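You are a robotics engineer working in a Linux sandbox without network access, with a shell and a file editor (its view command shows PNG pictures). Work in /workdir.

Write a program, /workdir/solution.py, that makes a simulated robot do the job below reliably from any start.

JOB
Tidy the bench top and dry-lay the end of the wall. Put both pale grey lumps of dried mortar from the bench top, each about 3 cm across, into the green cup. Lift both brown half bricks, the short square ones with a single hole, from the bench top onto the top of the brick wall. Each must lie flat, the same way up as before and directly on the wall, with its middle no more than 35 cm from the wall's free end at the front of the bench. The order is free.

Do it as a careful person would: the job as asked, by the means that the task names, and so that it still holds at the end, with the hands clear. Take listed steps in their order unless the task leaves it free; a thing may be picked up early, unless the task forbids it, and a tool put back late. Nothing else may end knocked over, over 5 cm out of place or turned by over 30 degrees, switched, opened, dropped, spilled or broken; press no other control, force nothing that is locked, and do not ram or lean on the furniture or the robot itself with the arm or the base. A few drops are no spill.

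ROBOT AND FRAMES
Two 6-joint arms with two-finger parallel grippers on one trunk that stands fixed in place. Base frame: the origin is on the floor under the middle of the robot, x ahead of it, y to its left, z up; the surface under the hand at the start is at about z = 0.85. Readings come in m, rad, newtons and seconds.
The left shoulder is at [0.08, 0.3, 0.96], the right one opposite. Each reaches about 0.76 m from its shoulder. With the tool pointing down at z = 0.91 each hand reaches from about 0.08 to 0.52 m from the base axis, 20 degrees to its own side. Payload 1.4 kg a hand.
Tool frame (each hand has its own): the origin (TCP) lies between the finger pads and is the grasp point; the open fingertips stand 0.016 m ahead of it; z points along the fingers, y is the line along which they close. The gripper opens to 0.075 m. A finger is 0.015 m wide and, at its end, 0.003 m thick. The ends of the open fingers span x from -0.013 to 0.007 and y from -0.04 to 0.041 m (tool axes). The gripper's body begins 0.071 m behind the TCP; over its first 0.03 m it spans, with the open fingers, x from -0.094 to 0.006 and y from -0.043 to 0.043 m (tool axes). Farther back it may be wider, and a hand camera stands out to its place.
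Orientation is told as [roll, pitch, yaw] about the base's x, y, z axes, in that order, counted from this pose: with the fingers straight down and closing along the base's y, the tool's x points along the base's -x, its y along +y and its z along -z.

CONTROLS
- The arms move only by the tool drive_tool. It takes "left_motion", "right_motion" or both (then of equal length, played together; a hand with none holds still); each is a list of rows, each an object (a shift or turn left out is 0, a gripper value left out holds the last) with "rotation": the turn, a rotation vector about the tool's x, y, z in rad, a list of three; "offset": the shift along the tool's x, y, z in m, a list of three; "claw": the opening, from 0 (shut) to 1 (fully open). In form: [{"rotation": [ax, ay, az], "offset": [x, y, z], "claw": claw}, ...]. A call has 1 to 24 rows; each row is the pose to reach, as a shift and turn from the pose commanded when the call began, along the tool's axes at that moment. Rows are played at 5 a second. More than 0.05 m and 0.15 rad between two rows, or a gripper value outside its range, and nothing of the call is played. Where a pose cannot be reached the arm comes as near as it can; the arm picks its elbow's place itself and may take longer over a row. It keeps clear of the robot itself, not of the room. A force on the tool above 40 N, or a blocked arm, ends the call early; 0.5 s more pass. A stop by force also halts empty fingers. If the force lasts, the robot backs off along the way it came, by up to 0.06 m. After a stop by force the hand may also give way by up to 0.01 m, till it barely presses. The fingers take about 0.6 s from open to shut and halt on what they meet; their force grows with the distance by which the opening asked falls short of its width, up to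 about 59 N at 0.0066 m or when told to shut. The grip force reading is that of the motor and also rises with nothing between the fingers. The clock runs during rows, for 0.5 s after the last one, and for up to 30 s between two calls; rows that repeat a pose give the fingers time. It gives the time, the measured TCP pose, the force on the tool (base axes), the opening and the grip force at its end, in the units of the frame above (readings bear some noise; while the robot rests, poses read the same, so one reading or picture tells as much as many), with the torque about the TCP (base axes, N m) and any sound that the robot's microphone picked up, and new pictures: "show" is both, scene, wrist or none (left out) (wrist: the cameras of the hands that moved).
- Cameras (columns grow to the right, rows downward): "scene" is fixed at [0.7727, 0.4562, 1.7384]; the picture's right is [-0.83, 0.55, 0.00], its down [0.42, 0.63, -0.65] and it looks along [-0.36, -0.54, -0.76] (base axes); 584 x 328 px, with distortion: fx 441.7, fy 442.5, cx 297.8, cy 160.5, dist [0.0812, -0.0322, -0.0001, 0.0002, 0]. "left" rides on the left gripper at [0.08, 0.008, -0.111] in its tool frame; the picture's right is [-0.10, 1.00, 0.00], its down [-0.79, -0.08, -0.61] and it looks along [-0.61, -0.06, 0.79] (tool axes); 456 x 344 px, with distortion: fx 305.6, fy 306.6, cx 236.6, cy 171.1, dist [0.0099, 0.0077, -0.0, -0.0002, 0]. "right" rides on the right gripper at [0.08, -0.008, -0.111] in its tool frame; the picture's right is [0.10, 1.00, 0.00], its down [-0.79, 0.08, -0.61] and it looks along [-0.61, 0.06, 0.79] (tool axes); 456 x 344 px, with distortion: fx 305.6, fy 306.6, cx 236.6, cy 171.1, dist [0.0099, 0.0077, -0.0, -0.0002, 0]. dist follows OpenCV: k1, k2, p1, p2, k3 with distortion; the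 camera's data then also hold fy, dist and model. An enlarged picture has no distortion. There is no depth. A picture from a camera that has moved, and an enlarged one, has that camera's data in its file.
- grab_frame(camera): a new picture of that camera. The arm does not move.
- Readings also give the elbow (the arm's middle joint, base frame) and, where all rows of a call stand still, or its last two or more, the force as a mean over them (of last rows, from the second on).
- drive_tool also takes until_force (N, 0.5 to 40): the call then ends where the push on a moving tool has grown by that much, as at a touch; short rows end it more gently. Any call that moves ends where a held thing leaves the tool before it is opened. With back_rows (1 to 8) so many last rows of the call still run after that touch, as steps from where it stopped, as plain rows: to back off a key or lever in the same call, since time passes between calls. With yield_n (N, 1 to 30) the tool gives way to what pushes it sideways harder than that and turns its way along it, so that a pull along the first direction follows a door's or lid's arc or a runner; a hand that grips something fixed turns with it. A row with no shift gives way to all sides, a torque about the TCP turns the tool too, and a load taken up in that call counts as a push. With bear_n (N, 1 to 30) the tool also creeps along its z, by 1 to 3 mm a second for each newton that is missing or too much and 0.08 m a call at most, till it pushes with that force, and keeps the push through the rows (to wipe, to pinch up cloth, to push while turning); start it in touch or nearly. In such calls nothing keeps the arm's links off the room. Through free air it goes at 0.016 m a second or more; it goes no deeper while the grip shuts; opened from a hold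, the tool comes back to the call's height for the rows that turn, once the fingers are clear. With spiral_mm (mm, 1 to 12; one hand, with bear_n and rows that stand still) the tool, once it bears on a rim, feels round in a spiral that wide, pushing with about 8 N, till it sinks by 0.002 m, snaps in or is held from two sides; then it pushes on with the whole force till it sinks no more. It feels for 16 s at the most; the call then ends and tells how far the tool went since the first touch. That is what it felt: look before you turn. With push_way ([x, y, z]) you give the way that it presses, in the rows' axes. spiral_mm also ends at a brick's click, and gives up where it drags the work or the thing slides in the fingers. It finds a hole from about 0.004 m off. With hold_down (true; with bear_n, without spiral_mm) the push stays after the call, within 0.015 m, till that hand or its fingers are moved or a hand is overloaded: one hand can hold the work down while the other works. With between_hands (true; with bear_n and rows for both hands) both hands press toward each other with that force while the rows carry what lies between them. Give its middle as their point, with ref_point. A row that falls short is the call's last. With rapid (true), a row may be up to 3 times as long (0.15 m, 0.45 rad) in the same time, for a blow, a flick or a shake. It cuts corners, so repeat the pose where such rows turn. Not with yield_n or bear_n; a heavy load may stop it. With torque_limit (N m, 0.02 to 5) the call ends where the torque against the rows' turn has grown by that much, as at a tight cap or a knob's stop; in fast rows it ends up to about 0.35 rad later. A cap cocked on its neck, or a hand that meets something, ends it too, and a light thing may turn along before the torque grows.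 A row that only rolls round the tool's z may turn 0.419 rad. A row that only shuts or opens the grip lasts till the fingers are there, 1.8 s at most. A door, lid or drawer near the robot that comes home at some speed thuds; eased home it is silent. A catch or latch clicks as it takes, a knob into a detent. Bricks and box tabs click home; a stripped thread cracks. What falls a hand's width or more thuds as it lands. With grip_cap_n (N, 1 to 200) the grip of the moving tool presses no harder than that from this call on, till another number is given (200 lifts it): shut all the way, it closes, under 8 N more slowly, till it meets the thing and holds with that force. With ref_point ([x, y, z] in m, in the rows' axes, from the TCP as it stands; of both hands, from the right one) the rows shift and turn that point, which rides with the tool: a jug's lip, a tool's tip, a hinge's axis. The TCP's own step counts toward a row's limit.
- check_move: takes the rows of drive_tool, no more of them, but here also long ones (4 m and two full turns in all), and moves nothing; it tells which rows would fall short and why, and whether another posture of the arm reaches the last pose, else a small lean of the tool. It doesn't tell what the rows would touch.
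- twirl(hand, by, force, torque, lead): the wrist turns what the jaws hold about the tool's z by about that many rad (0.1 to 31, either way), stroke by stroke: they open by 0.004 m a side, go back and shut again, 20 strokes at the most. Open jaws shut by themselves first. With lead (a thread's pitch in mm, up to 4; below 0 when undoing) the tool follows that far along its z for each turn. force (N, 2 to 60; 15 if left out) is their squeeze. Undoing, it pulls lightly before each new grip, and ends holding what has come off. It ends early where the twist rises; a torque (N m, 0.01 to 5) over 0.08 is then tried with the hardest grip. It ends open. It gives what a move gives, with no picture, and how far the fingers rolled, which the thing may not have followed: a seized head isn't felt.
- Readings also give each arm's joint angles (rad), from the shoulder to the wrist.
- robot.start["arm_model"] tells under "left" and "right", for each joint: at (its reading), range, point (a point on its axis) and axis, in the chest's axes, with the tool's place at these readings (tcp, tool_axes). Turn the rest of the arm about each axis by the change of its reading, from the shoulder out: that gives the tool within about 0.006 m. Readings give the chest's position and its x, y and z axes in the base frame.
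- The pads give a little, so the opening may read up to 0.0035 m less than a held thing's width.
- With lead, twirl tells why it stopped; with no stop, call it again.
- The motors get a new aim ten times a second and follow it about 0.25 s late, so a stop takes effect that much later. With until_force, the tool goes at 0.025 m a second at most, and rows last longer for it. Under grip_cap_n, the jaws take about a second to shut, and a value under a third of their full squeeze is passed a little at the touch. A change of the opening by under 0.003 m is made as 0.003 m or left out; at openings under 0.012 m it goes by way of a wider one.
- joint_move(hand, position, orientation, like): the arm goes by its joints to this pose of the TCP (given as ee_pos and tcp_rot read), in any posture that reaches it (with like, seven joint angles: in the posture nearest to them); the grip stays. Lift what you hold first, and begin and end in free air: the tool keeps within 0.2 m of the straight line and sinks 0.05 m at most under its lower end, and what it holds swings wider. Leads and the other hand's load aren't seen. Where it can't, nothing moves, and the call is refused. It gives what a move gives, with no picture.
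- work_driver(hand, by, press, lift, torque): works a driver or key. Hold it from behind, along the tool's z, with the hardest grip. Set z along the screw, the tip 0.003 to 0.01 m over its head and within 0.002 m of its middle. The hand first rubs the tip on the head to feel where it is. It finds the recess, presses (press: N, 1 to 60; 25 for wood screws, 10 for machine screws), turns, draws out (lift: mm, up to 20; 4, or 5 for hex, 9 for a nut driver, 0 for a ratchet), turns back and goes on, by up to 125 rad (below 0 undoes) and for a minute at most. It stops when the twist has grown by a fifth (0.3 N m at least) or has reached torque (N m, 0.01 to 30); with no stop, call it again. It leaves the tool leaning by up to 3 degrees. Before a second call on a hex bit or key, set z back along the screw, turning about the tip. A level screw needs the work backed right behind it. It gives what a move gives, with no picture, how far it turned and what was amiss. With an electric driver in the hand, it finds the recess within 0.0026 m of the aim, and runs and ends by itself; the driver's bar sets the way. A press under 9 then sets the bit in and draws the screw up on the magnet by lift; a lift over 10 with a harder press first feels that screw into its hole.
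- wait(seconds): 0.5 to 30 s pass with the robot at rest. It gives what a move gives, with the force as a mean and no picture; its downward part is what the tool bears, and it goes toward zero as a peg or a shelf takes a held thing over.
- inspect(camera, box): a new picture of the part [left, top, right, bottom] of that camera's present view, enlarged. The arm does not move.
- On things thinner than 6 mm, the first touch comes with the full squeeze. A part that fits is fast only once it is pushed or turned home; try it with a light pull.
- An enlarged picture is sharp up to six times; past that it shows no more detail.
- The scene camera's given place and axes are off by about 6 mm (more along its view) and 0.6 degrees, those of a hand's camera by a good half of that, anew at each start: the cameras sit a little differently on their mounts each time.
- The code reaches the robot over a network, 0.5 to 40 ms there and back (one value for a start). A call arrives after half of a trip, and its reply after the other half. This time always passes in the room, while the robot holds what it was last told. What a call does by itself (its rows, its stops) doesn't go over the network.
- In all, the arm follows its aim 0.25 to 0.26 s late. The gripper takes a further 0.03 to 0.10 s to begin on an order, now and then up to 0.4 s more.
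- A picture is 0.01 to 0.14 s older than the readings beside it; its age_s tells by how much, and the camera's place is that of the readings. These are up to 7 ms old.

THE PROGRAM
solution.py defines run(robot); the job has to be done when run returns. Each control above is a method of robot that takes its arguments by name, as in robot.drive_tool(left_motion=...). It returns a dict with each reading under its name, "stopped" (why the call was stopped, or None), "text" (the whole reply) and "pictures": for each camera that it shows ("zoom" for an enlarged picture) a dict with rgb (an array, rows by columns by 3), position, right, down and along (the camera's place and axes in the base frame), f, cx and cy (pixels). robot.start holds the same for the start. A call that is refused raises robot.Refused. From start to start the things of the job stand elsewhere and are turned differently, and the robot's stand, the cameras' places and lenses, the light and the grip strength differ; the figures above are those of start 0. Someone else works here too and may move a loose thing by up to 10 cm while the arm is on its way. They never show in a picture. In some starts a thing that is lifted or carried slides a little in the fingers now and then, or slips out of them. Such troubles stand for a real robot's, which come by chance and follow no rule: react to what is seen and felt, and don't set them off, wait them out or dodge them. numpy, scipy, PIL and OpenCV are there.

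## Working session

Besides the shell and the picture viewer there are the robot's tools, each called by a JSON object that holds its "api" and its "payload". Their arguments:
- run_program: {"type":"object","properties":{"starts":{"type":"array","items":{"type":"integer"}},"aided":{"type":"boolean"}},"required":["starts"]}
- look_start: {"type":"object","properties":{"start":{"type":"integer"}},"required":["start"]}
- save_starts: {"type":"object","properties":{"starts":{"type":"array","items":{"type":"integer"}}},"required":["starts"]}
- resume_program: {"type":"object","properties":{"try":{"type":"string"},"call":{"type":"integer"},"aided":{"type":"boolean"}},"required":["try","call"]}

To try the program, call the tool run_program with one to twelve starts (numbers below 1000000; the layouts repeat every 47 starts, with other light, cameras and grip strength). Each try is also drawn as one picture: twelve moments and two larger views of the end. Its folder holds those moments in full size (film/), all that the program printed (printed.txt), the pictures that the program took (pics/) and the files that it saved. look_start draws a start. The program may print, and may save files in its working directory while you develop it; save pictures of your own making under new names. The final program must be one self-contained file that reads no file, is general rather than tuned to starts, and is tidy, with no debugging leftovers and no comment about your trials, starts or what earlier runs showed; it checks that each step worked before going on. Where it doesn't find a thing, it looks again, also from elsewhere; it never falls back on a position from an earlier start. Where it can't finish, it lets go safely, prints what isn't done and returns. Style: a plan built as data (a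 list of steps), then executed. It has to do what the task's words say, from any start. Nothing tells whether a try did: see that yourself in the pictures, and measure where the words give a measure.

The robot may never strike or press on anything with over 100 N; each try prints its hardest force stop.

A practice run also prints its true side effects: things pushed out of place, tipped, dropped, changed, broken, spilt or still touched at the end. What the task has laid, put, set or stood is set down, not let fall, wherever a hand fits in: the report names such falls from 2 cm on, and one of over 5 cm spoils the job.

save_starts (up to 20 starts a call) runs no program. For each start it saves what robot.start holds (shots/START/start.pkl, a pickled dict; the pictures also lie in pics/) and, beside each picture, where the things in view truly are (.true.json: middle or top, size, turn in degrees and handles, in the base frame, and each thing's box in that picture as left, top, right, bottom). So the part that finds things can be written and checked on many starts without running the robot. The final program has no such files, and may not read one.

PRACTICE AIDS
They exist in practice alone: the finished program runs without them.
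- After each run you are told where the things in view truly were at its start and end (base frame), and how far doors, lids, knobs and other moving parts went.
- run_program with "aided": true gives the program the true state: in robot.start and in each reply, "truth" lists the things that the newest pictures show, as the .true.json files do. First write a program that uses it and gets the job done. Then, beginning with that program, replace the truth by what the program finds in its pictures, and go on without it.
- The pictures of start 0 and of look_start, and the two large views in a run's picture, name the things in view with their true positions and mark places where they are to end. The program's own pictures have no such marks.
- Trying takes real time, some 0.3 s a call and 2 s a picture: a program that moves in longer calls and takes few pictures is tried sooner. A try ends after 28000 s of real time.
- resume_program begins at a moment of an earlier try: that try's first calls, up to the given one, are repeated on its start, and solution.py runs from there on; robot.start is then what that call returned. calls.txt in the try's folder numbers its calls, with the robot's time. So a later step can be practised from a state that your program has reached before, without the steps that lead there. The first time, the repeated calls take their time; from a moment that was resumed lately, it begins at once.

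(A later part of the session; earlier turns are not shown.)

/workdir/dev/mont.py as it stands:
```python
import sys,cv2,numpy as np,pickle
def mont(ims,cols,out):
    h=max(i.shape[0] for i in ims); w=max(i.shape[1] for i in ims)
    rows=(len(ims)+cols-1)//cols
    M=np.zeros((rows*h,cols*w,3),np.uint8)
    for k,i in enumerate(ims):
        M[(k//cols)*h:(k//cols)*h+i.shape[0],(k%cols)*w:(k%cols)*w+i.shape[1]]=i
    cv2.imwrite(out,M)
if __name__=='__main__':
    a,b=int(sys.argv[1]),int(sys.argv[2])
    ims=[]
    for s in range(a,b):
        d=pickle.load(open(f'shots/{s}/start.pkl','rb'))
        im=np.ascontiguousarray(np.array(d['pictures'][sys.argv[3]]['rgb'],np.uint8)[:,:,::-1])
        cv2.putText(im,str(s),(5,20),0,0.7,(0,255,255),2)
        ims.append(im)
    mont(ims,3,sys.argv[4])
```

View /workdir/dev/m.png

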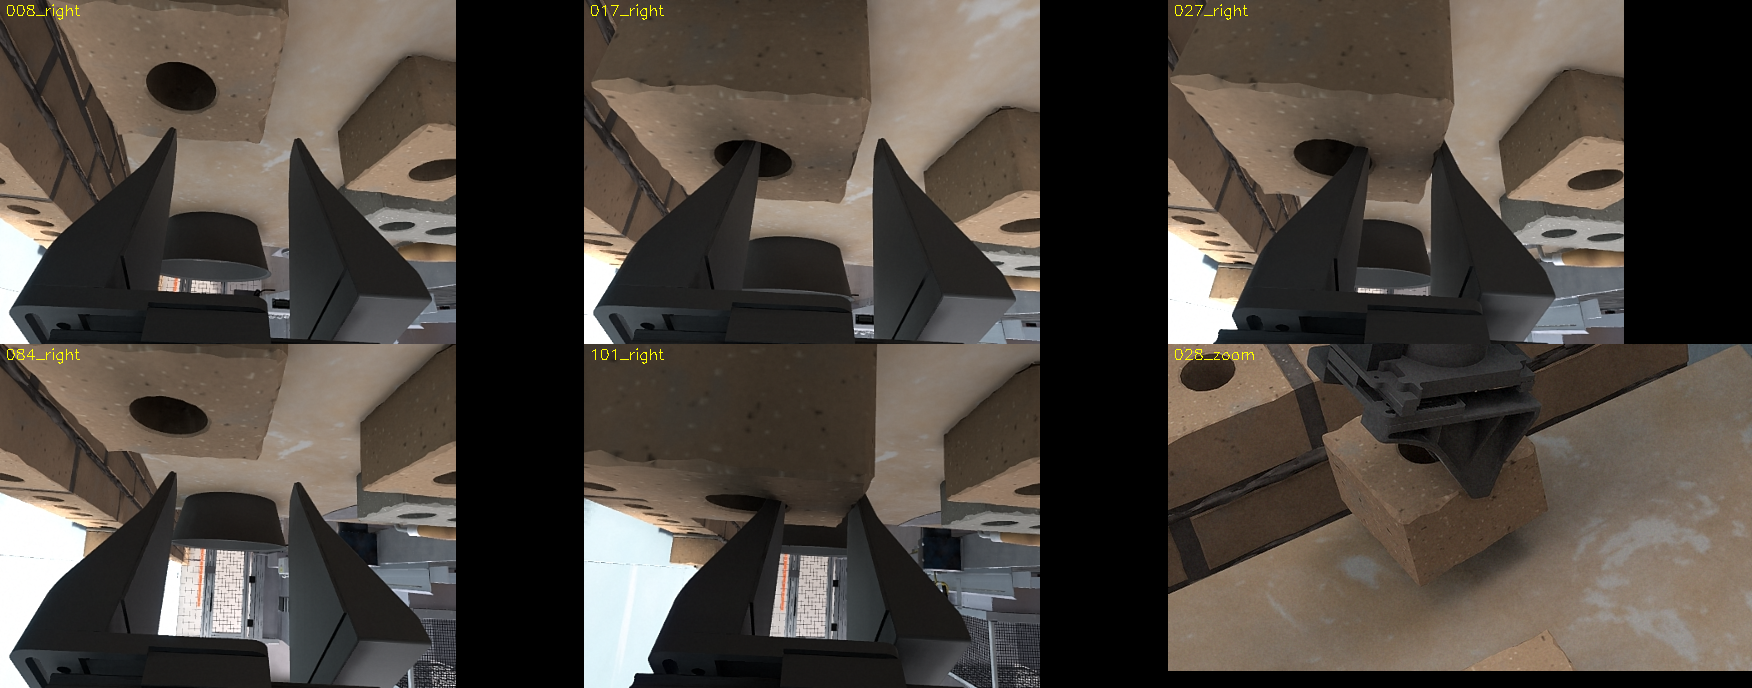

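```bash
cd /workdir; mkdir -p parts; cat > parts/a_head.py <<'E'
"""Lay two half bricks on the end of a wall and put two mortar lumps into a cup.

The scene camera maps the bench, and a hand's camera corrects the aim before each
contact. A half brick is wider than the gripper opens, so the right hand pinches it
between its hole and one side. The left hand sets the lumps down inside the cup.

A pose is (x, y, z, heading, lean): the fingers always close along a level line,
heading turns the hand about the vertical, and lean tips it forward from straight down.
"""
from collections import namedtuple
from dataclasses import dataclass, field
from itertools import combinations, product

import cv2
import numpy as np
from scipy.ndimage import map_coordinates
from scipy.optimize import least_squares, minimize
from scipy.spatial.transform import Rotation

# The things of the job (m, N).
BENCH_Z = 0.85
BRICK_HALF, BRICK_HEIGHT, BRICK_WEIGHT = 0.046, 0.057, 8.3
BRICK_TOP = BENCH_Z + BRICK_HEIGHT
HOLE_WIDTH = 0.0345
WALL_TOP = BENCH_Z + 0.044
CUP_HEIGHT, CUP_FLOOR, CUP_RIM_RADIUS, CUP_FOOT_RADIUS = 0.085, 0.007, 0.051, 0.040
LUMP_Z = BENCH_Z + 0.009
WORK_AREA = np.array([[0.24, -0.60], [0.84, 0.46]])

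# The robot (m, rad, N m / rad).
SHOULDER = {"left": np.array([0.06, 0.3, 0.96]), "right": np.array([0.06, -0.3, 0.96])}
JOINT_AXES = np.eye(3)[[2, 1, 1, 1, 0, 2]]
LINKS = np.array([[0.02, 0, 0], [0, 0, 0.264], [-0.06, 0, 0.245], [0, 0, 0.0738],
                  [0, 0, 0], [0.044, 0, 0.1666]])
JOINT_LOW = np.array([-2.5, -1.5, 0.33, -1.53, -1.53, -2.05])
JOINT_HIGH = np.array([2.5, 2.0, 3.0, 1.53, 1.53, 2.05])
STIFFNESS = np.array([80.0, 80.0, 80.0, 10.0, 10.0, 10.0])
FULL_OPENING = 0.075
POINTING_DOWN = np.diag([-1.0, 1.0, -1.0])
PARKED = {"left": np.array([0.17, 0.47, 1.0, 1.0, 0.2]),
          "right": np.array([0.24, -0.28, 1.0, 0.1, 0.2])}
UP = np.array([0.0, 0.0, 1.0, 0.0, 0.0])


class Setback(Exception):
    """A step did not have the effect that it should have had."""


E
cat > parts/b_kin.py <<'E'
# ---------------------------------------------------------------- kinematics

def unit(angle):
    return np.stack([np.cos(angle), np.sin(angle)], axis=-1)


def length(vectors):
    return np.linalg.norm(vectors, axis=-1)


def tool_axes(pose):
    return Rotation.from_euler("ZY", pose[..., 3:5] * [1, -1]).as_matrix() @ POINTING_DOWN


def solve_joints(side, place, axes):
    """Joint angles for tool poses; beyond the reach the elbow comes out straight."""
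    wrist = place - axes @ LINKS[5] - SHOULDER[side]
    swing = np.arctan2(wrist[..., 1], wrist[..., 0])
    local = Rotation.from_rotvec(-swing[..., None] * JOINT_AXES[0]).as_matrix() @ axes
    pitch = np.arctan2(local[..., 0, 2], local[..., 2, 2]) % (2 * np.pi)
    yaw = -np.arcsin(np.clip(local[..., 1, 2], -1, 1))
    roll = np.arctan2(local[..., 1, 0], local[..., 1, 1])
    out = length(wrist[..., :2]) - LINKS[0, 0] - LINKS[3, 2] * np.sin(pitch)
    rise = wrist[..., 2] - LINKS[3, 2] * np.cos(pitch)
    upper, fore = length(LINKS[1:3])
    bend = np.arccos(np.clip((out**2 + rise**2 - upper**2 - fore**2) / (2 * upper * fore), -1, 1))
    lift = np.arctan2(out, rise) - np.arctan2(fore * np.sin(bend), upper + fore * np.cos(bend))
    elbow = bend - np.arctan2(LINKS[2, 0], LINKS[2, 2])
    return np.stack([swing, lift, elbow, pitch - lift - elbow, yaw, roll], axis=-1)


def joints_at(side, poses):
    return solve_joints(side, poses[..., :3], tool_axes(poses))


def reachable(side, poses, spare=1.0):
    """Which poses the arm reaches; spare keeps room for later corrections."""
    joints = joints_at(side, poses)
    margin = spare * np.array([0.1, 0.1, 0.2, 0.06, 0.1, 0.1])
    return ((joints > JOINT_LOW + margin) & (joints < JOINT_HIGH - margin)).all(axis=-1)


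def follow_chain(side, joints):
    """The tool's place and axes, and how fast each joint raises the tool."""
    place, axes, hinges = SHOULDER[side], np.eye(3), []
    for angle, axis, link in zip(joints, JOINT_AXES, LINKS):
        hinges.append((place, axes @ axis))
        axes = axes @ Rotation.from_rotvec(angle * axis).as_matrix()
        place = place + axes @ link
    return place, axes, np.array([np.cross(axis, place - at)[2] for at, axis in hinges])


def trace(corners, step=0.012):
    """Poses along the straight legs between the corners, the first one included."""
    poses = [corners[0]]
    for a, b in zip(corners, corners[1:]):
        count = int(max(length(b[:3] - a[:3]), 0.3 * length(b[3:] - a[3:])) / step) + 1
        poses.extend(np.linspace(a, b, count + 1)[1:])
    return np.array(poses)


E
cat > parts/c_arm.py <<'E'
# ---------------------------------------------------------------- one arm

class Arm:
    """Drives one soft arm: aims above the goal by the sag under a load and trims out the rest."""

    def __init__(self, robot, side):
        self.robot, self.side, self.reading = robot, side, robot.start
        self.load = 0.0
        self.take_stock()

    @property
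    def place(self):
        return np.array(self.reading[self.side + "_ee_pos"])

    @property
    def axes(self):
        turn = Rotation.from_euler("xyz", self.reading[self.side + "_tcp_rot"])
        return turn.as_matrix() @ POINTING_DOWN

    @property
    def pose(self):
        _, pitch, yaw = self.reading[self.side + "_tcp_rot"]
        return np.r_[self.place, yaw, -pitch]

    @property
    def opening(self):
        return self.reading[self.side + "_grip_width"]

    def sag(self, joints, load):
        return load * follow_chain(self.side, joints)[2] / STIFFNESS

    def take_stock(self):
        """Start afresh from where the arm is."""
        joints = solve_joints(self.side, self.place, self.axes)
        self.command = joints + self.sag(joints, self.load)
        self.goal, self.trim = self.pose, np.zeros(6)

    def drive(self, rows, **options):
        self.reading = self.robot.drive_tool(**{self.side + "_motion": rows}, **options)
        if self.reading["stopped"]:
            reason = self.reading["stopped"]
            self.reading = self.robot.wait(seconds=1.0)
            if self.opening < 0.008:
                self.load = 0.0
            self.take_stock()
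            raise Setback(f"the {self.side} arm was stopped: {reason}")

    def play(self, poses, load=None):
        """Pass through the poses, one a row, while the load changes evenly to the given one."""
        loads = np.linspace(self.load, self.load if load is None else load, len(poses) + 1)[1:]
        commands = [joints + self.sag(joints, weight) + self.trim
                    for joints, weight in zip(joints_at(self.side, poses), loads)]
        for first in range(0, len(poses), 24):
            origin, frame, _ = follow_chain(self.side, self.command)
            rows = []
            for command in commands[first:first + 24]:
                place, axes, _ = follow_chain(self.side, command)
                rows.append({"offset": ((place - origin) @ frame).tolist(),
                             "rotation": Rotation.from_matrix(frame.T @ axes).as_rotvec().tolist()})
            last = first + len(rows) - 1
            self.command, self.goal, self.load = commands[last], poses[last], loads[last]
            self.drive(rows)

    def move(self, *corners, step=0.025):
        poses = trace([self.goal, *corners], step)
        self.play(np.vstack([poses[1:], poses[-1]]))

    def bear(self, load):
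        """Take up a load or hand it over to its support, without moving."""
        self.play(np.tile(self.goal, (6, 1)), load)

    def settle(self, within=0.002, rounds=6):
        """Trim the command until the tool is at its goal; gives the distance that is left."""
        for _ in range(rounds):
            if length(self.place - self.goal[:3]) < within:
                break
            miss = joints_at(self.side, self.goal) - solve_joints(self.side, self.place, self.axes)
            self.trim = np.clip(self.trim + np.clip(miss, -0.03, 0.03), -0.05, 0.05)
            self.play(np.tile(self.goal, (2, 1)))
        return length(self.place - self.goal[:3])

    def grip(self, opening, force=200):
        claw = float(np.clip(opening / FULL_OPENING, 0, 1))
        self.drive([{"claw": claw}] * 3, grip_cap_n=force)

    def park(self):
        """Rise clear of the bench and fold the arm out of the scene camera's way."""
        parked = PARKED[self.side]
        if length(self.goal - parked) < 1e-6:
            return
        self.move(risen(self.side, self.goal), parked)
        turn = Rotation.from_matrix(tool_axes(parked) @ POINTING_DOWN)
        self.reading = self.robot.joint_move(hand=self.side, position=parked[:3].tolist(),
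                                             orientation=turn.as_euler("xyz").tolist())
        self.command, self.trim = joints_at(self.side, parked), np.zeros(6)

    def look(self):
        return View(self.robot.grab_frame(camera=self.side)["pictures"][self.side])


def risen(side, pose, height=1.0):
    """The pose raised to the height, leaning more or drawn in where the reach asks for it."""
    inward = np.r_[SHOULDER[side][:2] - pose[:2], 0, 0, 0]
    change = [0, 0, 0, 0, 1.0] if pose[4] < 0.3 else 0.2 * inward / length(inward)
    options = pose + UP * max(height - pose[2], 0) + np.outer(np.linspace(0, 1, 41), change)
    return options[np.argmax(reachable(side, options, spare=0.6))]


E
cat > parts/d_view.py <<'E'
# ---------------------------------------------------------------- cameras

class View:
    """A picture together with the geometry of the camera that took it."""

    def __init__(self, picture):
        self.rgb = np.asarray(picture["rgb"], np.float32)
        self.size = np.array(self.rgb.shape[1::-1])
        self.eye = np.array(picture["position"])
        self.axes = np.array([picture["right"], picture["down"], picture["along"]])
        self.focal = np.array([picture["f"], picture.get("fy", picture["f"])])
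        self.centre = np.array([picture["cx"], picture["cy"]])
        self.k1, self.k2 = picture.get("dist", (0.0, 0.0))[:2]

    def bulge(self, xy):
        r2 = np.minimum((xy**2).sum(axis=-1, keepdims=True), 1.5)
        return 1 + self.k1 * r2 + self.k2 * r2**2

    def pixels(self, points):
        local = (points - self.eye) @ self.axes.T
        xy = local[..., :2] / np.maximum(local[..., 2:], 1e-3)
        return xy * self.bulge(xy) * self.focal + self.centre

    def rays(self, pixels):
        xy = seen = (np.asarray(pixels, float) - self.centre) / self.focal
        for _ in range(4):
            xy = seen / self.bulge(xy)
        return xy @ self.axes[:2] + self.axes[2]

    def on_level(self, pixels, z):
        rays = self.rays(pixels)
        return self.eye + rays * (z - self.eye[2]) / np.minimum(rays[..., 2:], -1e-3)

    def shows(self, pixels, border=1):
        return ((pixels >= border) & (pixels < self.size - 1 - border)).all(axis=-1)

    def pixels_per_metre(self, point):
        return self.focal[0] / max((point - self.eye) @ self.axes[2], 1e-3)


def sample(image, pixels):
    if image.ndim == 3:
        return np.stack([sample(image[..., c], pixels) for c in range(image.shape[2])], axis=-1)
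    return map_coordinates(image, [pixels[..., 1], pixels[..., 0]], order=1, mode="nearest")


def at_level(xy, z):
    return np.concatenate([xy, np.full_like(xy[..., :1], z)], axis=-1)


def scene_mosaic(robot):
    """The scene camera's view of the work area, put together from enlarged pictures."""
    scene = View(robot.start["pictures"]["scene"])
    grid = np.stack(np.meshgrid(*np.linspace(*WORK_AREA, 25).T), axis=-1).reshape(-1, 2)
    needed = scene.pixels(at_level(grid, BENCH_Z + 0.04))
    needed = needed[scene.shows(needed)]
    middle = np.r_[WORK_AREA.mean(axis=0), BENCH_Z]
    zoom = np.clip(720 / scene.pixels_per_metre(middle), 1.9, 4)
    tile = scene.size / zoom
    low = np.clip(needed.min(axis=0) - 8, 0, scene.size - tile)
    high = np.clip(needed.max(axis=0) + 8, low + tile, scene.size)
    counts = np.ceil((high - low - tile) / (tile - 4) - 1e-6).astype(int) + 1
    canvas = np.zeros((*np.ceil((high - low) * zoom).astype(int)[::-1], 3), np.uint8)
    focal, centre = scene.focal[0] * zoom, (scene.centre - low) * zoom
    for corner in product(*(np.linspace(*span) for span in zip(low, high - tile, counts))):
        if ((needed >= corner) & (needed <= corner + tile)).all(axis=1).any():
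            box = np.r_[corner, corner + tile].round().astype(int).tolist()
            part = View(robot.inspect(camera="scene", box=box)["pictures"]["zoom"])
            scale = focal / part.focal
            warp = np.c_[np.diag(scale), centre - scale * part.centre]
            cv2.warpAffine(part.rgb.astype(np.uint8), warp, canvas.shape[1::-1], canvas,
                           borderMode=cv2.BORDER_TRANSPARENT)
    right, down, along = scene.axes
    return View({"rgb": canvas, "position": scene.eye, "right": right, "down": down,
                 "along": along, "f": focal, "cx": centre[0], "cy": centre[1]})


E
cat > dev/collect.py <<'E'
import pickle, time
def run(robot):
    t0=time.time()
    T = robot.start['truth']; D={'truth':T,'views':[]}
    def keep(tag,v,arm=None,**kw):
        d=dict(v.__dict__); d['rgb']=d['rgb'].astype(np.uint8)
        D['views'].append(dict(tag=tag,view=d,place=arm and arm.place,axes=arm and arm.axes,opening=arm and arm.opening,**kw))
    L,R=Arm(robot,'left'),Arm(robot,'right')
    try:
        L.park(); R.park()
        keep('scene',scene_mosaic(robot))
        def find(side,p,lo=0.25):
            az=np.arctan2(*(p[:2]-SHOULDER[side][:2])[::-1])
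            for lean in np.arange(lo,1.1,0.05):
                g=np.r_[p,az,lean]
                if reachable(side,g): return g
        for arm,g in ((R,[0.3,-0.36,1.1,-0.15,0.3]),(R,[0.3,-0.15,1.1,0.4,0.3]),(L,[0.3,0.15,1.1,-0.3,0.3])):
            arm.move(np.array(g)); keep('far',arm.look(),arm)
            if g[1]>-0.2: arm.park()
        for t in T:
            c=np.array(t.get('centre',[0,0,0]))
            if t['name']=='mortar dropping':
                g=find('left',np.r_[c[:2],0.965]); g[:2]-=0.045*unit(g[3])
                L.move(risen('left',L.goal),risen('left',g),g); L.settle(0.004); keep('lump',L.look(),L,target=c)
            if t['name']=='mixing cup':
                g=find('left',np.r_[c[:2],0.98]); g[:2]-=0.01*unit(g[3]); L.grip(0.025)
                L.move(risen('left',L.goal),risen('left',g),g); L.settle(0.004); keep('cup',L.look(),L,target=c); L.grip(0.075)
        L.park()
        for t in T:
            c=np.array(t.get('centre',[0,0,0]))
            if t['name']=='half brick':
                g=find('right',np.r_[c[:2],0.965],0.45); g[:2]+=0.03*unit(g[3]+np.pi/2)-0.01*unit(g[3])
                R.move(risen('right',R.goal),risen('right',g),g); R.settle(0.004); keep('brick',R.look(),R,target=c,yaw=t['yaw'])
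    finally:
        pickle.dump(D,open('data.pkl','wb')); print('real',round(time.time()-t0))
E
cat parts/[a-d]*.py dev/collect.py > solution.py
```

```text
(no output)
```

{"api": "run_program", "payload": {"starts": [1,3], "aided": true}}

```text
start 1: the program ran to its end; ended at 56 s after 38 calls; force stops 0; side effects: none; picture: runs/009_start1/film.png
truly, at the start (base frame, m): mortar dropping middle [0.332, 0.078, 0.86], turned 121.0 degrees; mixing cup middle [0.42, 0.222, 0.893], turned 170.0 degrees; mortar dropping middle [0.444, 0.038, 0.858], turned 65.0 degrees; half brick middle [0.46, -0.254, 0.878], turned -74.0 degrees; brick wall top top [0.5, -0.441, 0.894], turned -90.0 degrees; half brick middle [0.421, -0.085, 0.878], turned -90.0 degrees; mortared block middle [0.625, 0.285, 0.887], turned -88.0 degrees; face brick middle [0.625, 0.54, 0.878], turned -94.0 degrees; concrete block middle [0.625, 0.03, 0.878], turned -87.0 degrees; brick trowel middle [0.836, 0.066, 0.883], turned -22.0 degrees
truly, at the end (base frame, m): mortar dropping middle [0.332, 0.078, 0.86], turned 121.0 degrees; mixing cup middle [0.42, 0.222, 0.893], turned 170.0 degrees; mortar dropping middle [0.444, 0.038, 0.858], turned 65.0 degrees; half brick middle [0.46, -0.254, 0.878], turned -74.0 degrees; brick wall top top [0.5, -0.441, 0.894], turned -90.0 degrees; half brick middle [0.421, -0.085, 0.878], turned -90.0 degrees; concrete block middle [0.625, 0.03, 0.878], turned -87.0 degrees; mortared block middle [0.625, 0.285, 0.887], turned -88.0 degrees
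real 56

start 3: the program ran to its end; ended at 56 s after 38 calls; force stops 0; side effects: none; picture: runs/009_start3/film.png
truly, at the start (base frame, m): mortar dropping middle [0.425, -0.087, 0.86], turned 79.0 degrees; mixing cup middle [0.526, 0.287, 0.893], turned 16.0 degrees; mortar dropping middle [0.494, 0.191, 0.858], turned -79.0 degrees; half brick middle [0.539, -0.148, 0.878], turned 137.0 degrees; brick wall top top [0.6, -0.441, 0.894], turned -90.0 degrees; half brick middle [0.549, 0.013, 0.878], turned 92.0 degrees; mortared block middle [0.671, 0.285, 0.887], turned -88.0 degrees; concrete block middle [0.671, 0.03, 0.878], turned -87.0 degrees; face brick middle [0.671, 0.54, 0.878], turned -94.0 degrees
truly, at the end (base frame, m): mortar dropping middle [0.425, -0.087, 0.86], turned 79.0 degrees; mixing cup middle [0.526, 0.287, 0.893], turned 16.0 degrees; mortar dropping middle [0.494, 0.191, 0.858], turned -79.0 degrees; half brick middle [0.539, -0.148, 0.878], turned 137.0 degrees; brick wall top top [0.6, -0.441, 0.894], turned -90.0 degrees; half brick middle [0.549, 0.013, 0.878], turned 92.0 degrees; concrete block middle [0.671, 0.03, 0.878], turned -87.0 degrees; mortared block middle [0.671, 0.285, 0.887], turned -88.0 degrees; brick trowel middle [0.882, 0.066, 0.883], turned -22.0 degrees
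real 55
```

```bash
cd /workdir; python3 - <<'E'
import sys,pickle,cv2,numpy as np; sys.path.insert(0,'dev')
from mont import mont
ims=[];w=[]
for s in (1,3):
    D=pickle.load(open(f'runs/009_start{s}/data.pkl','rb'))
    im=D['views'][0]['view']['rgb'][:,:,::-1]; print(im.shape); ims.append(im)
    if s==1: w=[v['view']['rgb'][:,:,::-1] for v in D['views'][1:]]
mont(ims,2,'dev/m.png'); mont(w,4,'dev/m2.png')
E
```

```text
(368, 1080, 3)
(716, 826, 3)
```

View /workdir/dev/m.png

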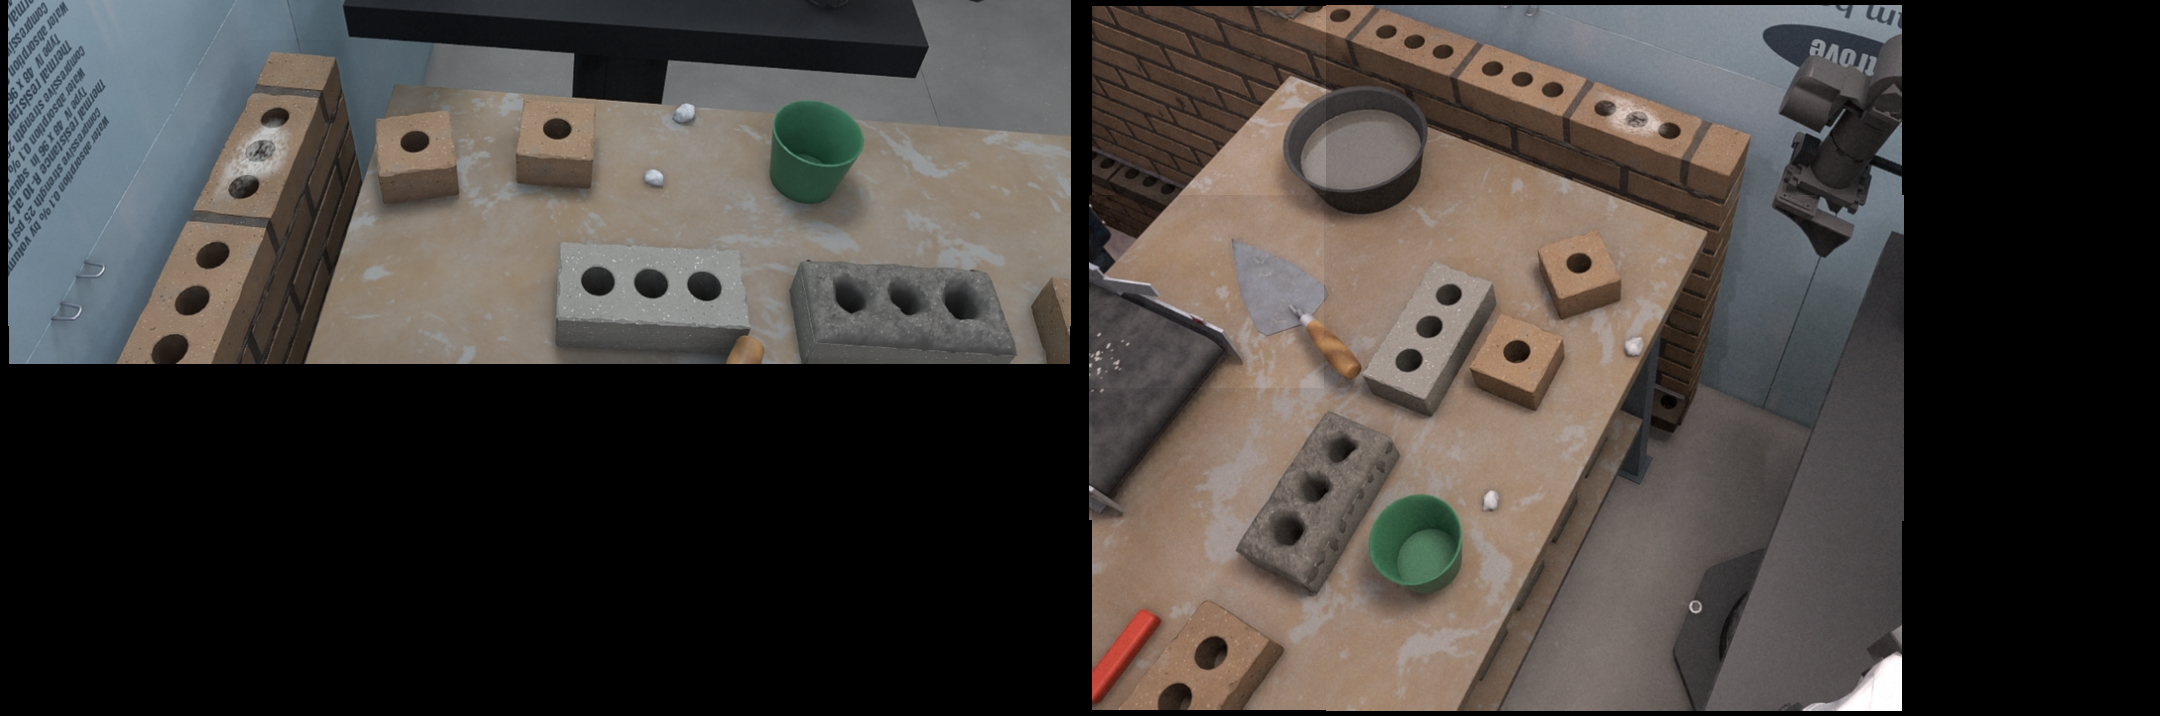

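View /workdir/dev/m2.png

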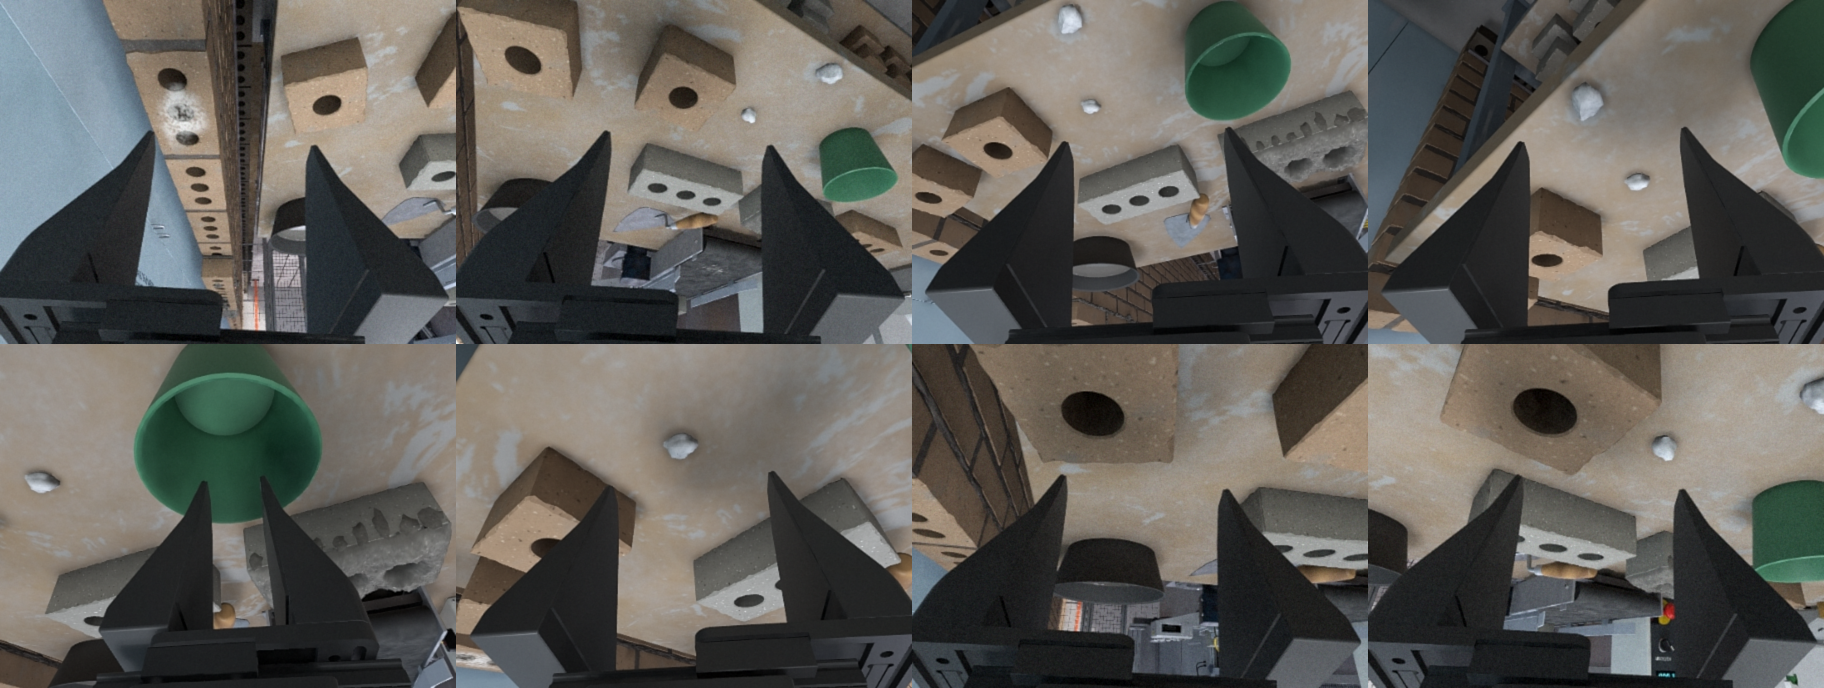

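```bash
cd /workdir; python3 - <<'E'
s=open('parts/d_view.py').read()
s=s.replace("""            scale = focal / part.focal
            warp = np.c_[np.diag(scale), centre - scale * part.centre]
            cv2.warpAffine(part.rgb.astype(np.uint8), warp, canvas.shape[1::-1], canvas,
                           borderMode=cv2.BORDER_TRANSPARENT)
""","""            plain = scene.rgb[box[1]:box[3], box[0]:box[2]]
            shrunk = cv2.resize(part.rgb, plain.shape[1::-1], interpolation=cv2.INTER_AREA)
            exposure = np.median((plain + 1) / (shrunk + 1), axis=(0, 1))
            scale = focal / part.focal
            warp = np.c_[np.diag(scale), centre - scale * part.centre]
            cv2.warpAffine(part.rgb * exposure, warp, canvas.shape[1::-1], canvas,
                           borderMode=cv2.BORDER_TRANSPARENT)
""").replace("[::-1], 3), np.uint8)","[::-1], 3), np.float32)")
open('parts/d_view.py','w').write(s)
s=open('dev/collect.py').read().replace("d['rgb'].astype(np.uint8)","np.clip(d['rgb'],0,255).astype(np.uint8)")
open('dev/collect.py','w').write(s)
E
cat parts/[a-d]*.py dev/collect.py > solution.py
```

```text
(no output)
```

{"api": "run_program", "payload": {"starts": [0,2,4,8,10,11,12,15,16,17,21,27], "aided": true}}

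```text
start 0: the program ran to its end; ended at 57 s after 37 calls; force stops 0; side effects: none; picture: runs/010_start0/film.png
truly, at the start (base frame, m): mortar dropping middle [0.504, -0.114, 0.86], turned -133.0 degrees; mixing cup middle [0.512, 0.122, 0.893], turned -149.0 degrees; mortar dropping middle [0.452, 0.011, 0.858], turned -155.0 degrees; half brick middle [0.557, -0.311, 0.878], turned -81.0 degrees; brick wall top top [0.5, -0.491, 0.894], turned -90.0 degrees; half brick middle [0.596, -0.13, 0.878], turned -90.0 degrees; mortared block middle [0.711, 0.235, 0.887], turned -88.0 degrees; face brick middle [0.711, 0.49, 0.878], turned -94.0 degrees; concrete block middle [0.711, -0.02, 0.878], turned -87.0 degrees
truly, at the end (base frame, m): mortar dropping middle [0.504, -0.114, 0.86], turned -133.0 degrees; mixing cup middle [0.594, 0.089, 0.893], turned -149.0 degrees; mortar dropping middle [0.452, 0.011, 0.858], turned -155.0 degrees; half brick middle [0.557, -0.311, 0.878], turned -81.0 degrees; brick wall top top [0.5, -0.491, 0.894], turned -90.0 degrees; half brick middle [0.596, -0.13, 0.878], turned -90.0 degrees; concrete block middle [0.711, -0.02, 0.878], turned -87.0 degrees; mortared block middle [0.711, 0.235, 0.887], turned -88.0 degrees; brick trowel middle [0.922, 0.016, 0.883], turned -22.0 degrees; mortar tub middle [0.971, -0.245, 0.89], turned -90.0 degrees
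real 64

start 2: the program ran to its end; ended at 58 s after 39 calls; force stops 0; side effects: none; picture: runs/010_start2/film.png
truly, at the start (base frame, m): mortar dropping middle [0.524, 0.039, 0.86], turned -80.0 degrees; mixing cup middle [0.482, 0.157, 0.893], turned -88.0 degrees; mortar dropping middle [0.582, 0.0, 0.858], turned 176.0 degrees; half brick middle [0.596, -0.319, 0.878], turned -52.0 degrees; brick wall top top [0.55, -0.491, 0.894], turned -90.0 degrees; half brick middle [0.575, -0.126, 0.878], turned 4.0 degrees; mortared block middle [0.77, 0.235, 0.887], turned -88.0 degrees
truly, at the end (base frame, m): mortar dropping middle [0.524, 0.039, 0.86], turned -80.0 degrees; mixing cup middle [0.482, 0.157, 0.893], turned -88.0 degrees; mortar dropping middle [0.582, 0.0, 0.858], turned 176.0 degrees; half brick middle [0.584, -0.27, 0.878], turned -51.0 degrees; brick wall top top [0.55, -0.491, 0.894], turned -90.0 degrees; half brick middle [0.575, -0.126, 0.878], turned 4.0 degrees; concrete block middle [0.77, -0.02, 0.878], turned -87.0 degrees; mortared block middle [0.77, 0.235, 0.887], turned -88.0 degrees
real 66

start 4: the program ran to its end; ended at 53 s after 32 calls; force stops 0; side effects: none; picture: runs/010_start4/film.png
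truly, at the start (base frame, m): mortar dropping middle [0.409, 0.042, 0.86], turned 170.0 degrees; mixing cup middle [0.434, 0.283, 0.893], turned 98.0 degrees; mortar dropping middle [0.517, 0.149, 0.858], turned 36.0 degrees; half brick middle [0.591, -0.261, 0.878], turned 177.0 degrees; brick wall top top [0.55, -0.441, 0.894], turned -90.0 degrees; half brick middle [0.417, -0.124, 0.878], turned -32.0 degrees; mortared block middle [0.61, 0.285, 0.887], turned -88.0 degrees; face brick middle [0.61, 0.54, 0.878], turned -94.0 degrees; concrete block middle [0.61, 0.03, 0.878], turned -87.0 degrees; jointing iron middle [0.72, 0.607, 0.864], turned 88.0 degrees; brick trowel middle [0.821, 0.066, 0.883], turned -22.0 degrees
truly, at the end (base frame, m): mortar dropping middle [0.409, 0.042, 0.86], turned 170.0 degrees; mixing cup middle [0.434, 0.283, 0.893], turned 98.0 degrees; mortar dropping middle [0.517, 0.149, 0.858], turned 36.0 degrees; half brick middle [0.591, -0.261, 0.878], turned 177.0 degrees; brick wall top top [0.55, -0.441, 0.894], turned -90.0 degrees; half brick middle [0.417, -0.124, 0.878], turned -32.0 degrees; concrete block middle [0.61, 0.03, 0.878], turned -87.0 degrees
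real 61

start 8: the program ran to its end; ended at 56 s after 37 calls; force stops 0; side effects: none; picture: runs/010_start8/film.png
truly, at the start (base frame, m): mortar dropping middle [0.54, -0.04, 0.86], turned -80.0 degrees; mixing cup middle [0.588, 0.268, 0.893], turned 70.0 degrees; mortar dropping middle [0.636, 0.073, 0.858], turned -178.0 degrees; half brick middle [0.556, -0.212, 0.878], turned 116.0 degrees; brick wall top top [0.65, -0.391, 0.894], turned -90.0 degrees; half brick middle [0.708, -0.101, 0.878], turned 149.0 degrees; mortared block middle [0.743, 0.335, 0.887], turned -88.0 degrees; concrete block middle [0.743, 0.08, 0.878], turned -87.0 degrees
truly, at the end (base frame, m): mortar dropping middle [0.54, -0.04, 0.86], turned -80.0 degrees; mixing cup middle [0.588, 0.268, 0.893], turned 70.0 degrees; mortar dropping middle [0.636, 0.073, 0.858], turned -178.0 degrees; half brick middle [0.556, -0.212, 0.878], turned 116.0 degrees; half brick middle [0.708, -0.101, 0.878], turned 149.0 degrees; concrete block middle [0.743, 0.08, 0.878], turned -87.0 degrees; mortar tub middle [1.003, -0.145, 0.89], turned -90.0 degrees; brick trowel middle [0.954, 0.116, 0.883], turned -22.0 degrees; mortared block middle [0.743, 0.335, 0.887], turned -88.0 degrees
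real 67

start 10: the program ran to its end; ended at 56 s after 38 calls; force stops 0; side effects: none; picture: runs/010_start10/film.png
truly, at the start (base frame, m): mortar dropping middle [0.412, -0.026, 0.86], turned 149.0 degrees; mixing cup middle [0.424, 0.192, 0.893], turned 2.0 degrees; mortar dropping middle [0.46, -0.032, 0.858], turned -91.0 degrees; half brick middle [0.433, -0.297, 0.878], turned 5.0 degrees; brick wall top top [0.5, -0.491, 0.894], turned -90.0 degrees; half brick middle [0.44, -0.14, 0.878], turned 4.0 degrees; mortared block middle [0.665, 0.197, 0.887], turned -88.0 degrees; concrete block middle [0.665, -0.058, 0.878], turned -87.0 degrees
truly, at the end (base frame, m): mortar dropping middle [0.412, -0.026, 0.86], turned 149.0 degrees; mixing cup middle [0.424, 0.192, 0.893], turned 2.0 degrees; mortar dropping middle [0.46, -0.032, 0.858], turned -91.0 degrees; half brick middle [0.433, -0.297, 0.878], turned 5.0 degrees; brick wall top top [0.5, -0.491, 0.894], turned -90.0 degrees; half brick middle [0.44, -0.14, 0.878], turned 4.0 degrees; concrete block middle [0.665, -0.058, 0.878], turned -87.0 degrees; mortared block middle [0.665, 0.197, 0.887], turned -88.0 degrees
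real 66

start 11: the program ran to its end; ended at 56 s after 36 calls; force stops 0; side effects: none; picture: runs/010_start11/film.png
truly, at the start (base frame, m): mortar dropping middle [0.386, 0.073, 0.86], turned -103.0 degrees; mixing cup middle [0.443, 0.272, 0.893], turned 52.0 degrees; mortar dropping middle [0.418, 0.133, 0.858], turned 128.0 degrees; half brick middle [0.566, -0.274, 0.878], turned -159.0 degrees; brick wall top top [0.55, -0.441, 0.894], turned -90.0 degrees; half brick middle [0.496, 0.006, 0.878], turned 170.0 degrees; mortared block middle [0.614, 0.285, 0.887], turned -88.0 degrees; face brick middle [0.614, 0.54, 0.878], turned -94.0 degrees; jointing iron middle [0.724, 0.607, 0.864], turned 88.0 degrees; concrete block middle [0.614, 0.03, 0.878], turned -87.0 degrees
truly, at the end (base frame, m): mortar dropping middle [0.386, 0.073, 0.86], turned -103.0 degrees; mixing cup middle [0.443, 0.272, 0.893], turned 52.0 degrees; mortar dropping middle [0.418, 0.133, 0.858], turned 128.0 degrees; half brick middle [0.566, -0.274, 0.878], turned -159.0 degrees; brick wall top top [0.55, -0.441, 0.894], turned -90.0 degrees; half brick middle [0.496, 0.006, 0.878], turned 170.0 degrees; concrete block middle [0.614, 0.03, 0.878], turned -87.0 degrees; mortared block middle [0.614, 0.285, 0.887], turned -88.0 degrees; brick trowel middle [0.825, 0.066, 0.883], turned -22.0 degrees
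real 64

start 12: the program ran to its end; ended at 57 s after 38 calls; force stops 0; side effects: none; picture: runs/010_start12/film.png
truly, at the start (base frame, m): mortar dropping middle [0.434, -0.104, 0.86], turned -129.0 degrees; mixing cup middle [0.414, 0.105, 0.893], turned -177.0 degrees; mortar dropping middle [0.553, 0.006, 0.858], turned 2.0 degrees; half brick middle [0.525, -0.239, 0.878], turned 107.0 degrees; brick wall top top [0.55, -0.441, 0.894], turned -90.0 degrees; half brick middle [0.575, -0.091, 0.878], turned 106.0 degrees; mortared block middle [0.715, 0.246, 0.887], turned -88.0 degrees; face brick middle [0.715, 0.501, 0.878], turned -94.0 degrees; concrete block middle [0.715, -0.009, 0.878], turned -87.0 degrees
truly, at the end (base frame, m): mortar dropping middle [0.434, -0.104, 0.86], turned -129.0 degrees; mixing cup middle [0.438, 0.18, 0.893], turned -179.0 degrees; mortar dropping middle [0.553, 0.006, 0.858], turned 2.0 degrees; half brick middle [0.525, -0.239, 0.878], turned 107.0 degrees; brick wall top top [0.55, -0.441, 0.894], turned -90.0 degrees; half brick middle [0.575, -0.091, 0.878], turned 106.0 degrees; concrete block middle [0.715, -0.009, 0.878], turned -87.0 degrees; mortared block middle [0.715, 0.246, 0.887], turned -88.0 degrees; brick trowel middle [0.926, 0.027, 0.883], turned -22.0 degrees
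real 65

start 15: the program ran to its end; ended at 53 s after 36 calls; force stops 0; side effects: none; picture: runs/010_start15/film.png
truly, at the start (base frame, m): mortar dropping middle [0.445, 0.097, 0.86], turned -145.0 degrees; mixing cup middle [0.61, 0.204, 0.893], turned 54.0 degrees; mortar dropping middle [0.596, 0.032, 0.858], turned 75.0 degrees; half brick middle [0.528, -0.251, 0.878], turned 93.0 degrees; brick wall top top [0.55, -0.441, 0.894], turned -90.0 degrees; half brick middle [0.6, -0.111, 0.878], turned -108.0 degrees; mortared block middle [0.781, 0.285, 0.887], turned -88.0 degrees
truly, at the end (base frame, m): mortar dropping middle [0.445, 0.097, 0.86], turned -145.0 degrees; mixing cup middle [0.61, 0.204, 0.893], turned 54.0 degrees; mortar dropping middle [0.596, 0.032, 0.858], turned 75.0 degrees; half brick middle [0.528, -0.251, 0.878], turned 93.0 degrees; brick wall top top [0.55, -0.441, 0.894], turned -90.0 degrees; half brick middle [0.6, -0.111, 0.878], turned -108.0 degrees; concrete block middle [0.781, 0.03, 0.878], turned -87.0 degrees; mortared block middle [0.781, 0.285, 0.887], turned -88.0 degrees
real 61

start 16: the program ran to its end; ended at 52 s after 34 calls; force stops 0; side effects: none; picture: runs/010_start16/film.png
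truly, at the start (base frame, m): mortar dropping middle [0.366, -0.07, 0.86], turned -169.0 degrees; mixing cup middle [0.38, 0.142, 0.893], turned -99.0 degrees; mortar dropping middle [0.507, 0.128, 0.858], turned -131.0 degrees; half brick middle [0.378, -0.178, 0.878], turned 148.0 degrees; brick wall top top [0.5, -0.441, 0.894], turned -90.0 degrees; half brick middle [0.455, -0.044, 0.878], turned -88.0 degrees; mortared block middle [0.607, 0.285, 0.887], turned -88.0 degrees; face brick middle [0.607, 0.54, 0.878], turned -94.0 degrees; concrete block middle [0.607, 0.03, 0.878], turned -87.0 degrees
truly, at the end (base frame, m): mortar dropping middle [0.366, -0.07, 0.86], turned -169.0 degrees; mixing cup middle [0.38, 0.142, 0.893], turned -99.0 degrees; mortar dropping middle [0.507, 0.128, 0.858], turned -131.0 degrees; half brick middle [0.378, -0.178, 0.878], turned 148.0 degrees; brick wall top top [0.5, -0.441, 0.894], turned -90.0 degrees; half brick middle [0.455, -0.044, 0.878], turned -88.0 degrees; concrete block middle [0.607, 0.03, 0.878], turned -87.0 degrees; mortared block middle [0.607, 0.285, 0.887], turned -88.0 degrees; brick trowel middle [0.818, 0.066, 0.883], turned -22.0 degrees
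real 60

start 17: the program ran to its end; ended at 58 s after 36 calls; force stops 0; side effects: none; picture: runs/010_start17/film.png
truly, at the start (base frame, m): mortar dropping middle [0.526, 0.033, 0.86], turned -118.0 degrees; mixing cup middle [0.514, 0.256, 0.893], turned 2.0 degrees; mortar dropping middle [0.438, -0.017, 0.858], turned -120.0 degrees; half brick middle [0.586, -0.257, 0.878], turned 159.0 degrees; brick wall top top [0.6, -0.441, 0.894], turned -90.0 degrees; half brick middle [0.651, -0.131, 0.878], turned 93.0 degrees; mortared block middle [0.656, 0.285, 0.887], turned -88.0 degrees; concrete block middle [0.656, 0.03, 0.878], turned -87.0 degrees; face brick middle [0.656, 0.54, 0.878], turned -94.0 degrees
truly, at the end (base frame, m): mortar dropping middle [0.526, 0.033, 0.86], turned -118.0 degrees; mixing cup middle [0.514, 0.256, 0.893], turned 2.0 degrees; mortar dropping middle [0.438, -0.017, 0.858], turned -120.0 degrees; half brick middle [0.586, -0.257, 0.878], turned 159.0 degrees; brick wall top top [0.6, -0.441, 0.894], turned -90.0 degrees; half brick middle [0.651, -0.131, 0.878], turned 93.0 degrees; concrete block middle [0.656, 0.03, 0.878], turned -87.0 degrees; mortar tub middle [0.916, -0.195, 0.89], turned -90.0 degrees; brick trowel middle [0.867, 0.066, 0.883], turned -22.0 degrees; mortared block middle [0.656, 0.285, 0.887], turned -88.0 degrees
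real 67

start 21: the program ran to its end; ended at 53 s after 34 calls; force stops 0; side effects: none; picture: runs/010_start21/film.png
truly, at the start (base frame, m): mortar dropping middle [0.383, 0.043, 0.86], turned -65.0 degrees; mixing cup middle [0.474, 0.247, 0.893], turned -74.0 degrees; mortar dropping middle [0.432, 0.095, 0.858], turned 148.0 degrees; half brick middle [0.526, -0.195, 0.878], turned -56.0 degrees; half brick middle [0.513, -0.046, 0.878], turned 99.0 degrees; mortared block middle [0.665, 0.301, 0.887], turned -88.0 degrees; concrete block middle [0.665, 0.046, 0.878], turned -87.0 degrees; face brick middle [0.665, 0.556, 0.878], turned -94.0 degrees
truly, at the end (base frame, m): mortar dropping middle [0.383, 0.043, 0.86], turned -65.0 degrees; mixing cup middle [0.474, 0.247, 0.893], turned -74.0 degrees; mortar dropping middle [0.432, 0.095, 0.858], turned 148.0 degrees; half brick middle [0.526, -0.195, 0.878], turned -56.0 degrees; brick wall top top [0.5, -0.391, 0.894], turned -90.0 degrees; half brick middle [0.513, -0.046, 0.878], turned 99.0 degrees; concrete block middle [0.665, 0.046, 0.878], turned -87.0 degrees; mortared block middle [0.665, 0.301, 0.887], turned -88.0 degrees; brick trowel middle [0.876, 0.082, 0.883], turned -22.0 degrees
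real 64

start 27: the program ran to its end; ended at 56 s after 37 calls; force stops 0; side effects: none; picture: runs/010_start27/film.png
truly, at the start (base frame, m): mortar dropping middle [0.389, -0.1, 0.86], turned 13.0 degrees; mixing cup middle [0.393, 0.137, 0.893], turned 69.0 degrees; mortar dropping middle [0.491, 0.069, 0.858], turned 158.0 degrees; half brick middle [0.517, -0.214, 0.878], turned -133.0 degrees; brick wall top top [0.5, -0.391, 0.894], turned -90.0 degrees; half brick middle [0.506, -0.049, 0.878], turned 5.0 degrees; mortared block middle [0.665, 0.29, 0.887], turned -88.0 degrees; face brick middle [0.665, 0.545, 0.878], turned -94.0 degrees; concrete block middle [0.665, 0.035, 0.878], turned -87.0 degrees
truly, at the end (base frame, m): mortar dropping middle [0.389, -0.1, 0.86], turned 13.0 degrees; mixing cup middle [0.393, 0.137, 0.893], turned 69.0 degrees; mortar dropping middle [0.491, 0.069, 0.858], turned 158.0 degrees; half brick middle [0.517, -0.214, 0.878], turned -133.0 degrees; brick wall top top [0.5, -0.391, 0.894], turned -90.0 degrees; half brick middle [0.506, -0.049, 0.878], turned 5.0 degrees; concrete block middle [0.665, 0.035, 0.878], turned -87.0 degrees; mortared block middle [0.665, 0.29, 0.887], turned -88.0 degrees; brick trowel middle [0.876, 0.071, 0.883], turned -22.0 degrees
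real 62
```

```bash
cd /workdir; cat > dev/lib.py <<'E'
import sys,pickle,glob,os; sys.path.insert(0,'/workdir/dev')
from mont import mont
exec(compile(''.join(open(f).read() for f in sorted(glob.glob('/workdir/parts/*.py'))),'sol','exec'))
np.set_printoptions(precision=3,suppress=True,linewidth=170)
def mkview(d):
    v=View.__new__(View); v.__dict__.update(d); v.rgb=v.rgb.astype(np.float32); return v
def dataset():
    for f in sorted(glob.glob('/workdir/runs/*/data.pkl'),key=lambda f:int(f.split('start')[1].split('/')[0])):
        D=pickle.load(open(f,'rb')); D['name']=f.split('start')[1].split('/')[0]
        for v in D['views']: v['v']=mkview(v['view'])
        yield D
def things(D,n): return [t for t in D['truth'] if t['name']==n]
def bgr(x): return np.ascontiguousarray(np.clip(x,0,255).astype(np.uint8)[:,:,::-1])
E
python3 - <<'E'
exec(open('/workdir/dev/lib.py').read())
ims=[];l=[]
for D in dataset():
    v=D['views'][0]['v']; w=things(D,'brick wall top'); c=np.array(w[0]['top'][:2]) if w else np.array([0.5,-0.391])
    g=np.stack(np.meshgrid(np.arange(-0.25,0.35,0.001),np.arange(0.15,-0.1,-0.001)),-1)+c
    im=bgr(sample(v.rgb,v.pixels(at_level(g,WALL_TOP))))
    for x in range(0,600,50): cv2.circle(im,(x,150),1,(0,255,255),-1)
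    cv2.putText(im,D['name'],(5,20),0,0.7,(0,255,255),2); ims.append(im)
    for t in things(D,'mortar dropping'):
        u=v.pixels(np.array(t['centre'])); l.append(cv2.resize(bgr(cv2.getRectSubPix(bgr(v.rgb)[:,:,::-1].copy(),(64,64),tuple(u))),None,fx=2,fy=2))
    for x in D['views']:
        if x['tag']=='lump':
            u=x['v'].pixels(x['target']); l.append(cv2.getRectSubPix(bgr(x['v'].rgb),(128,128),tuple(u)))
mont(ims,3,'dev/m.png'); mont(l,12,'dev/m2.png')
E
```

```text
(no output)
```

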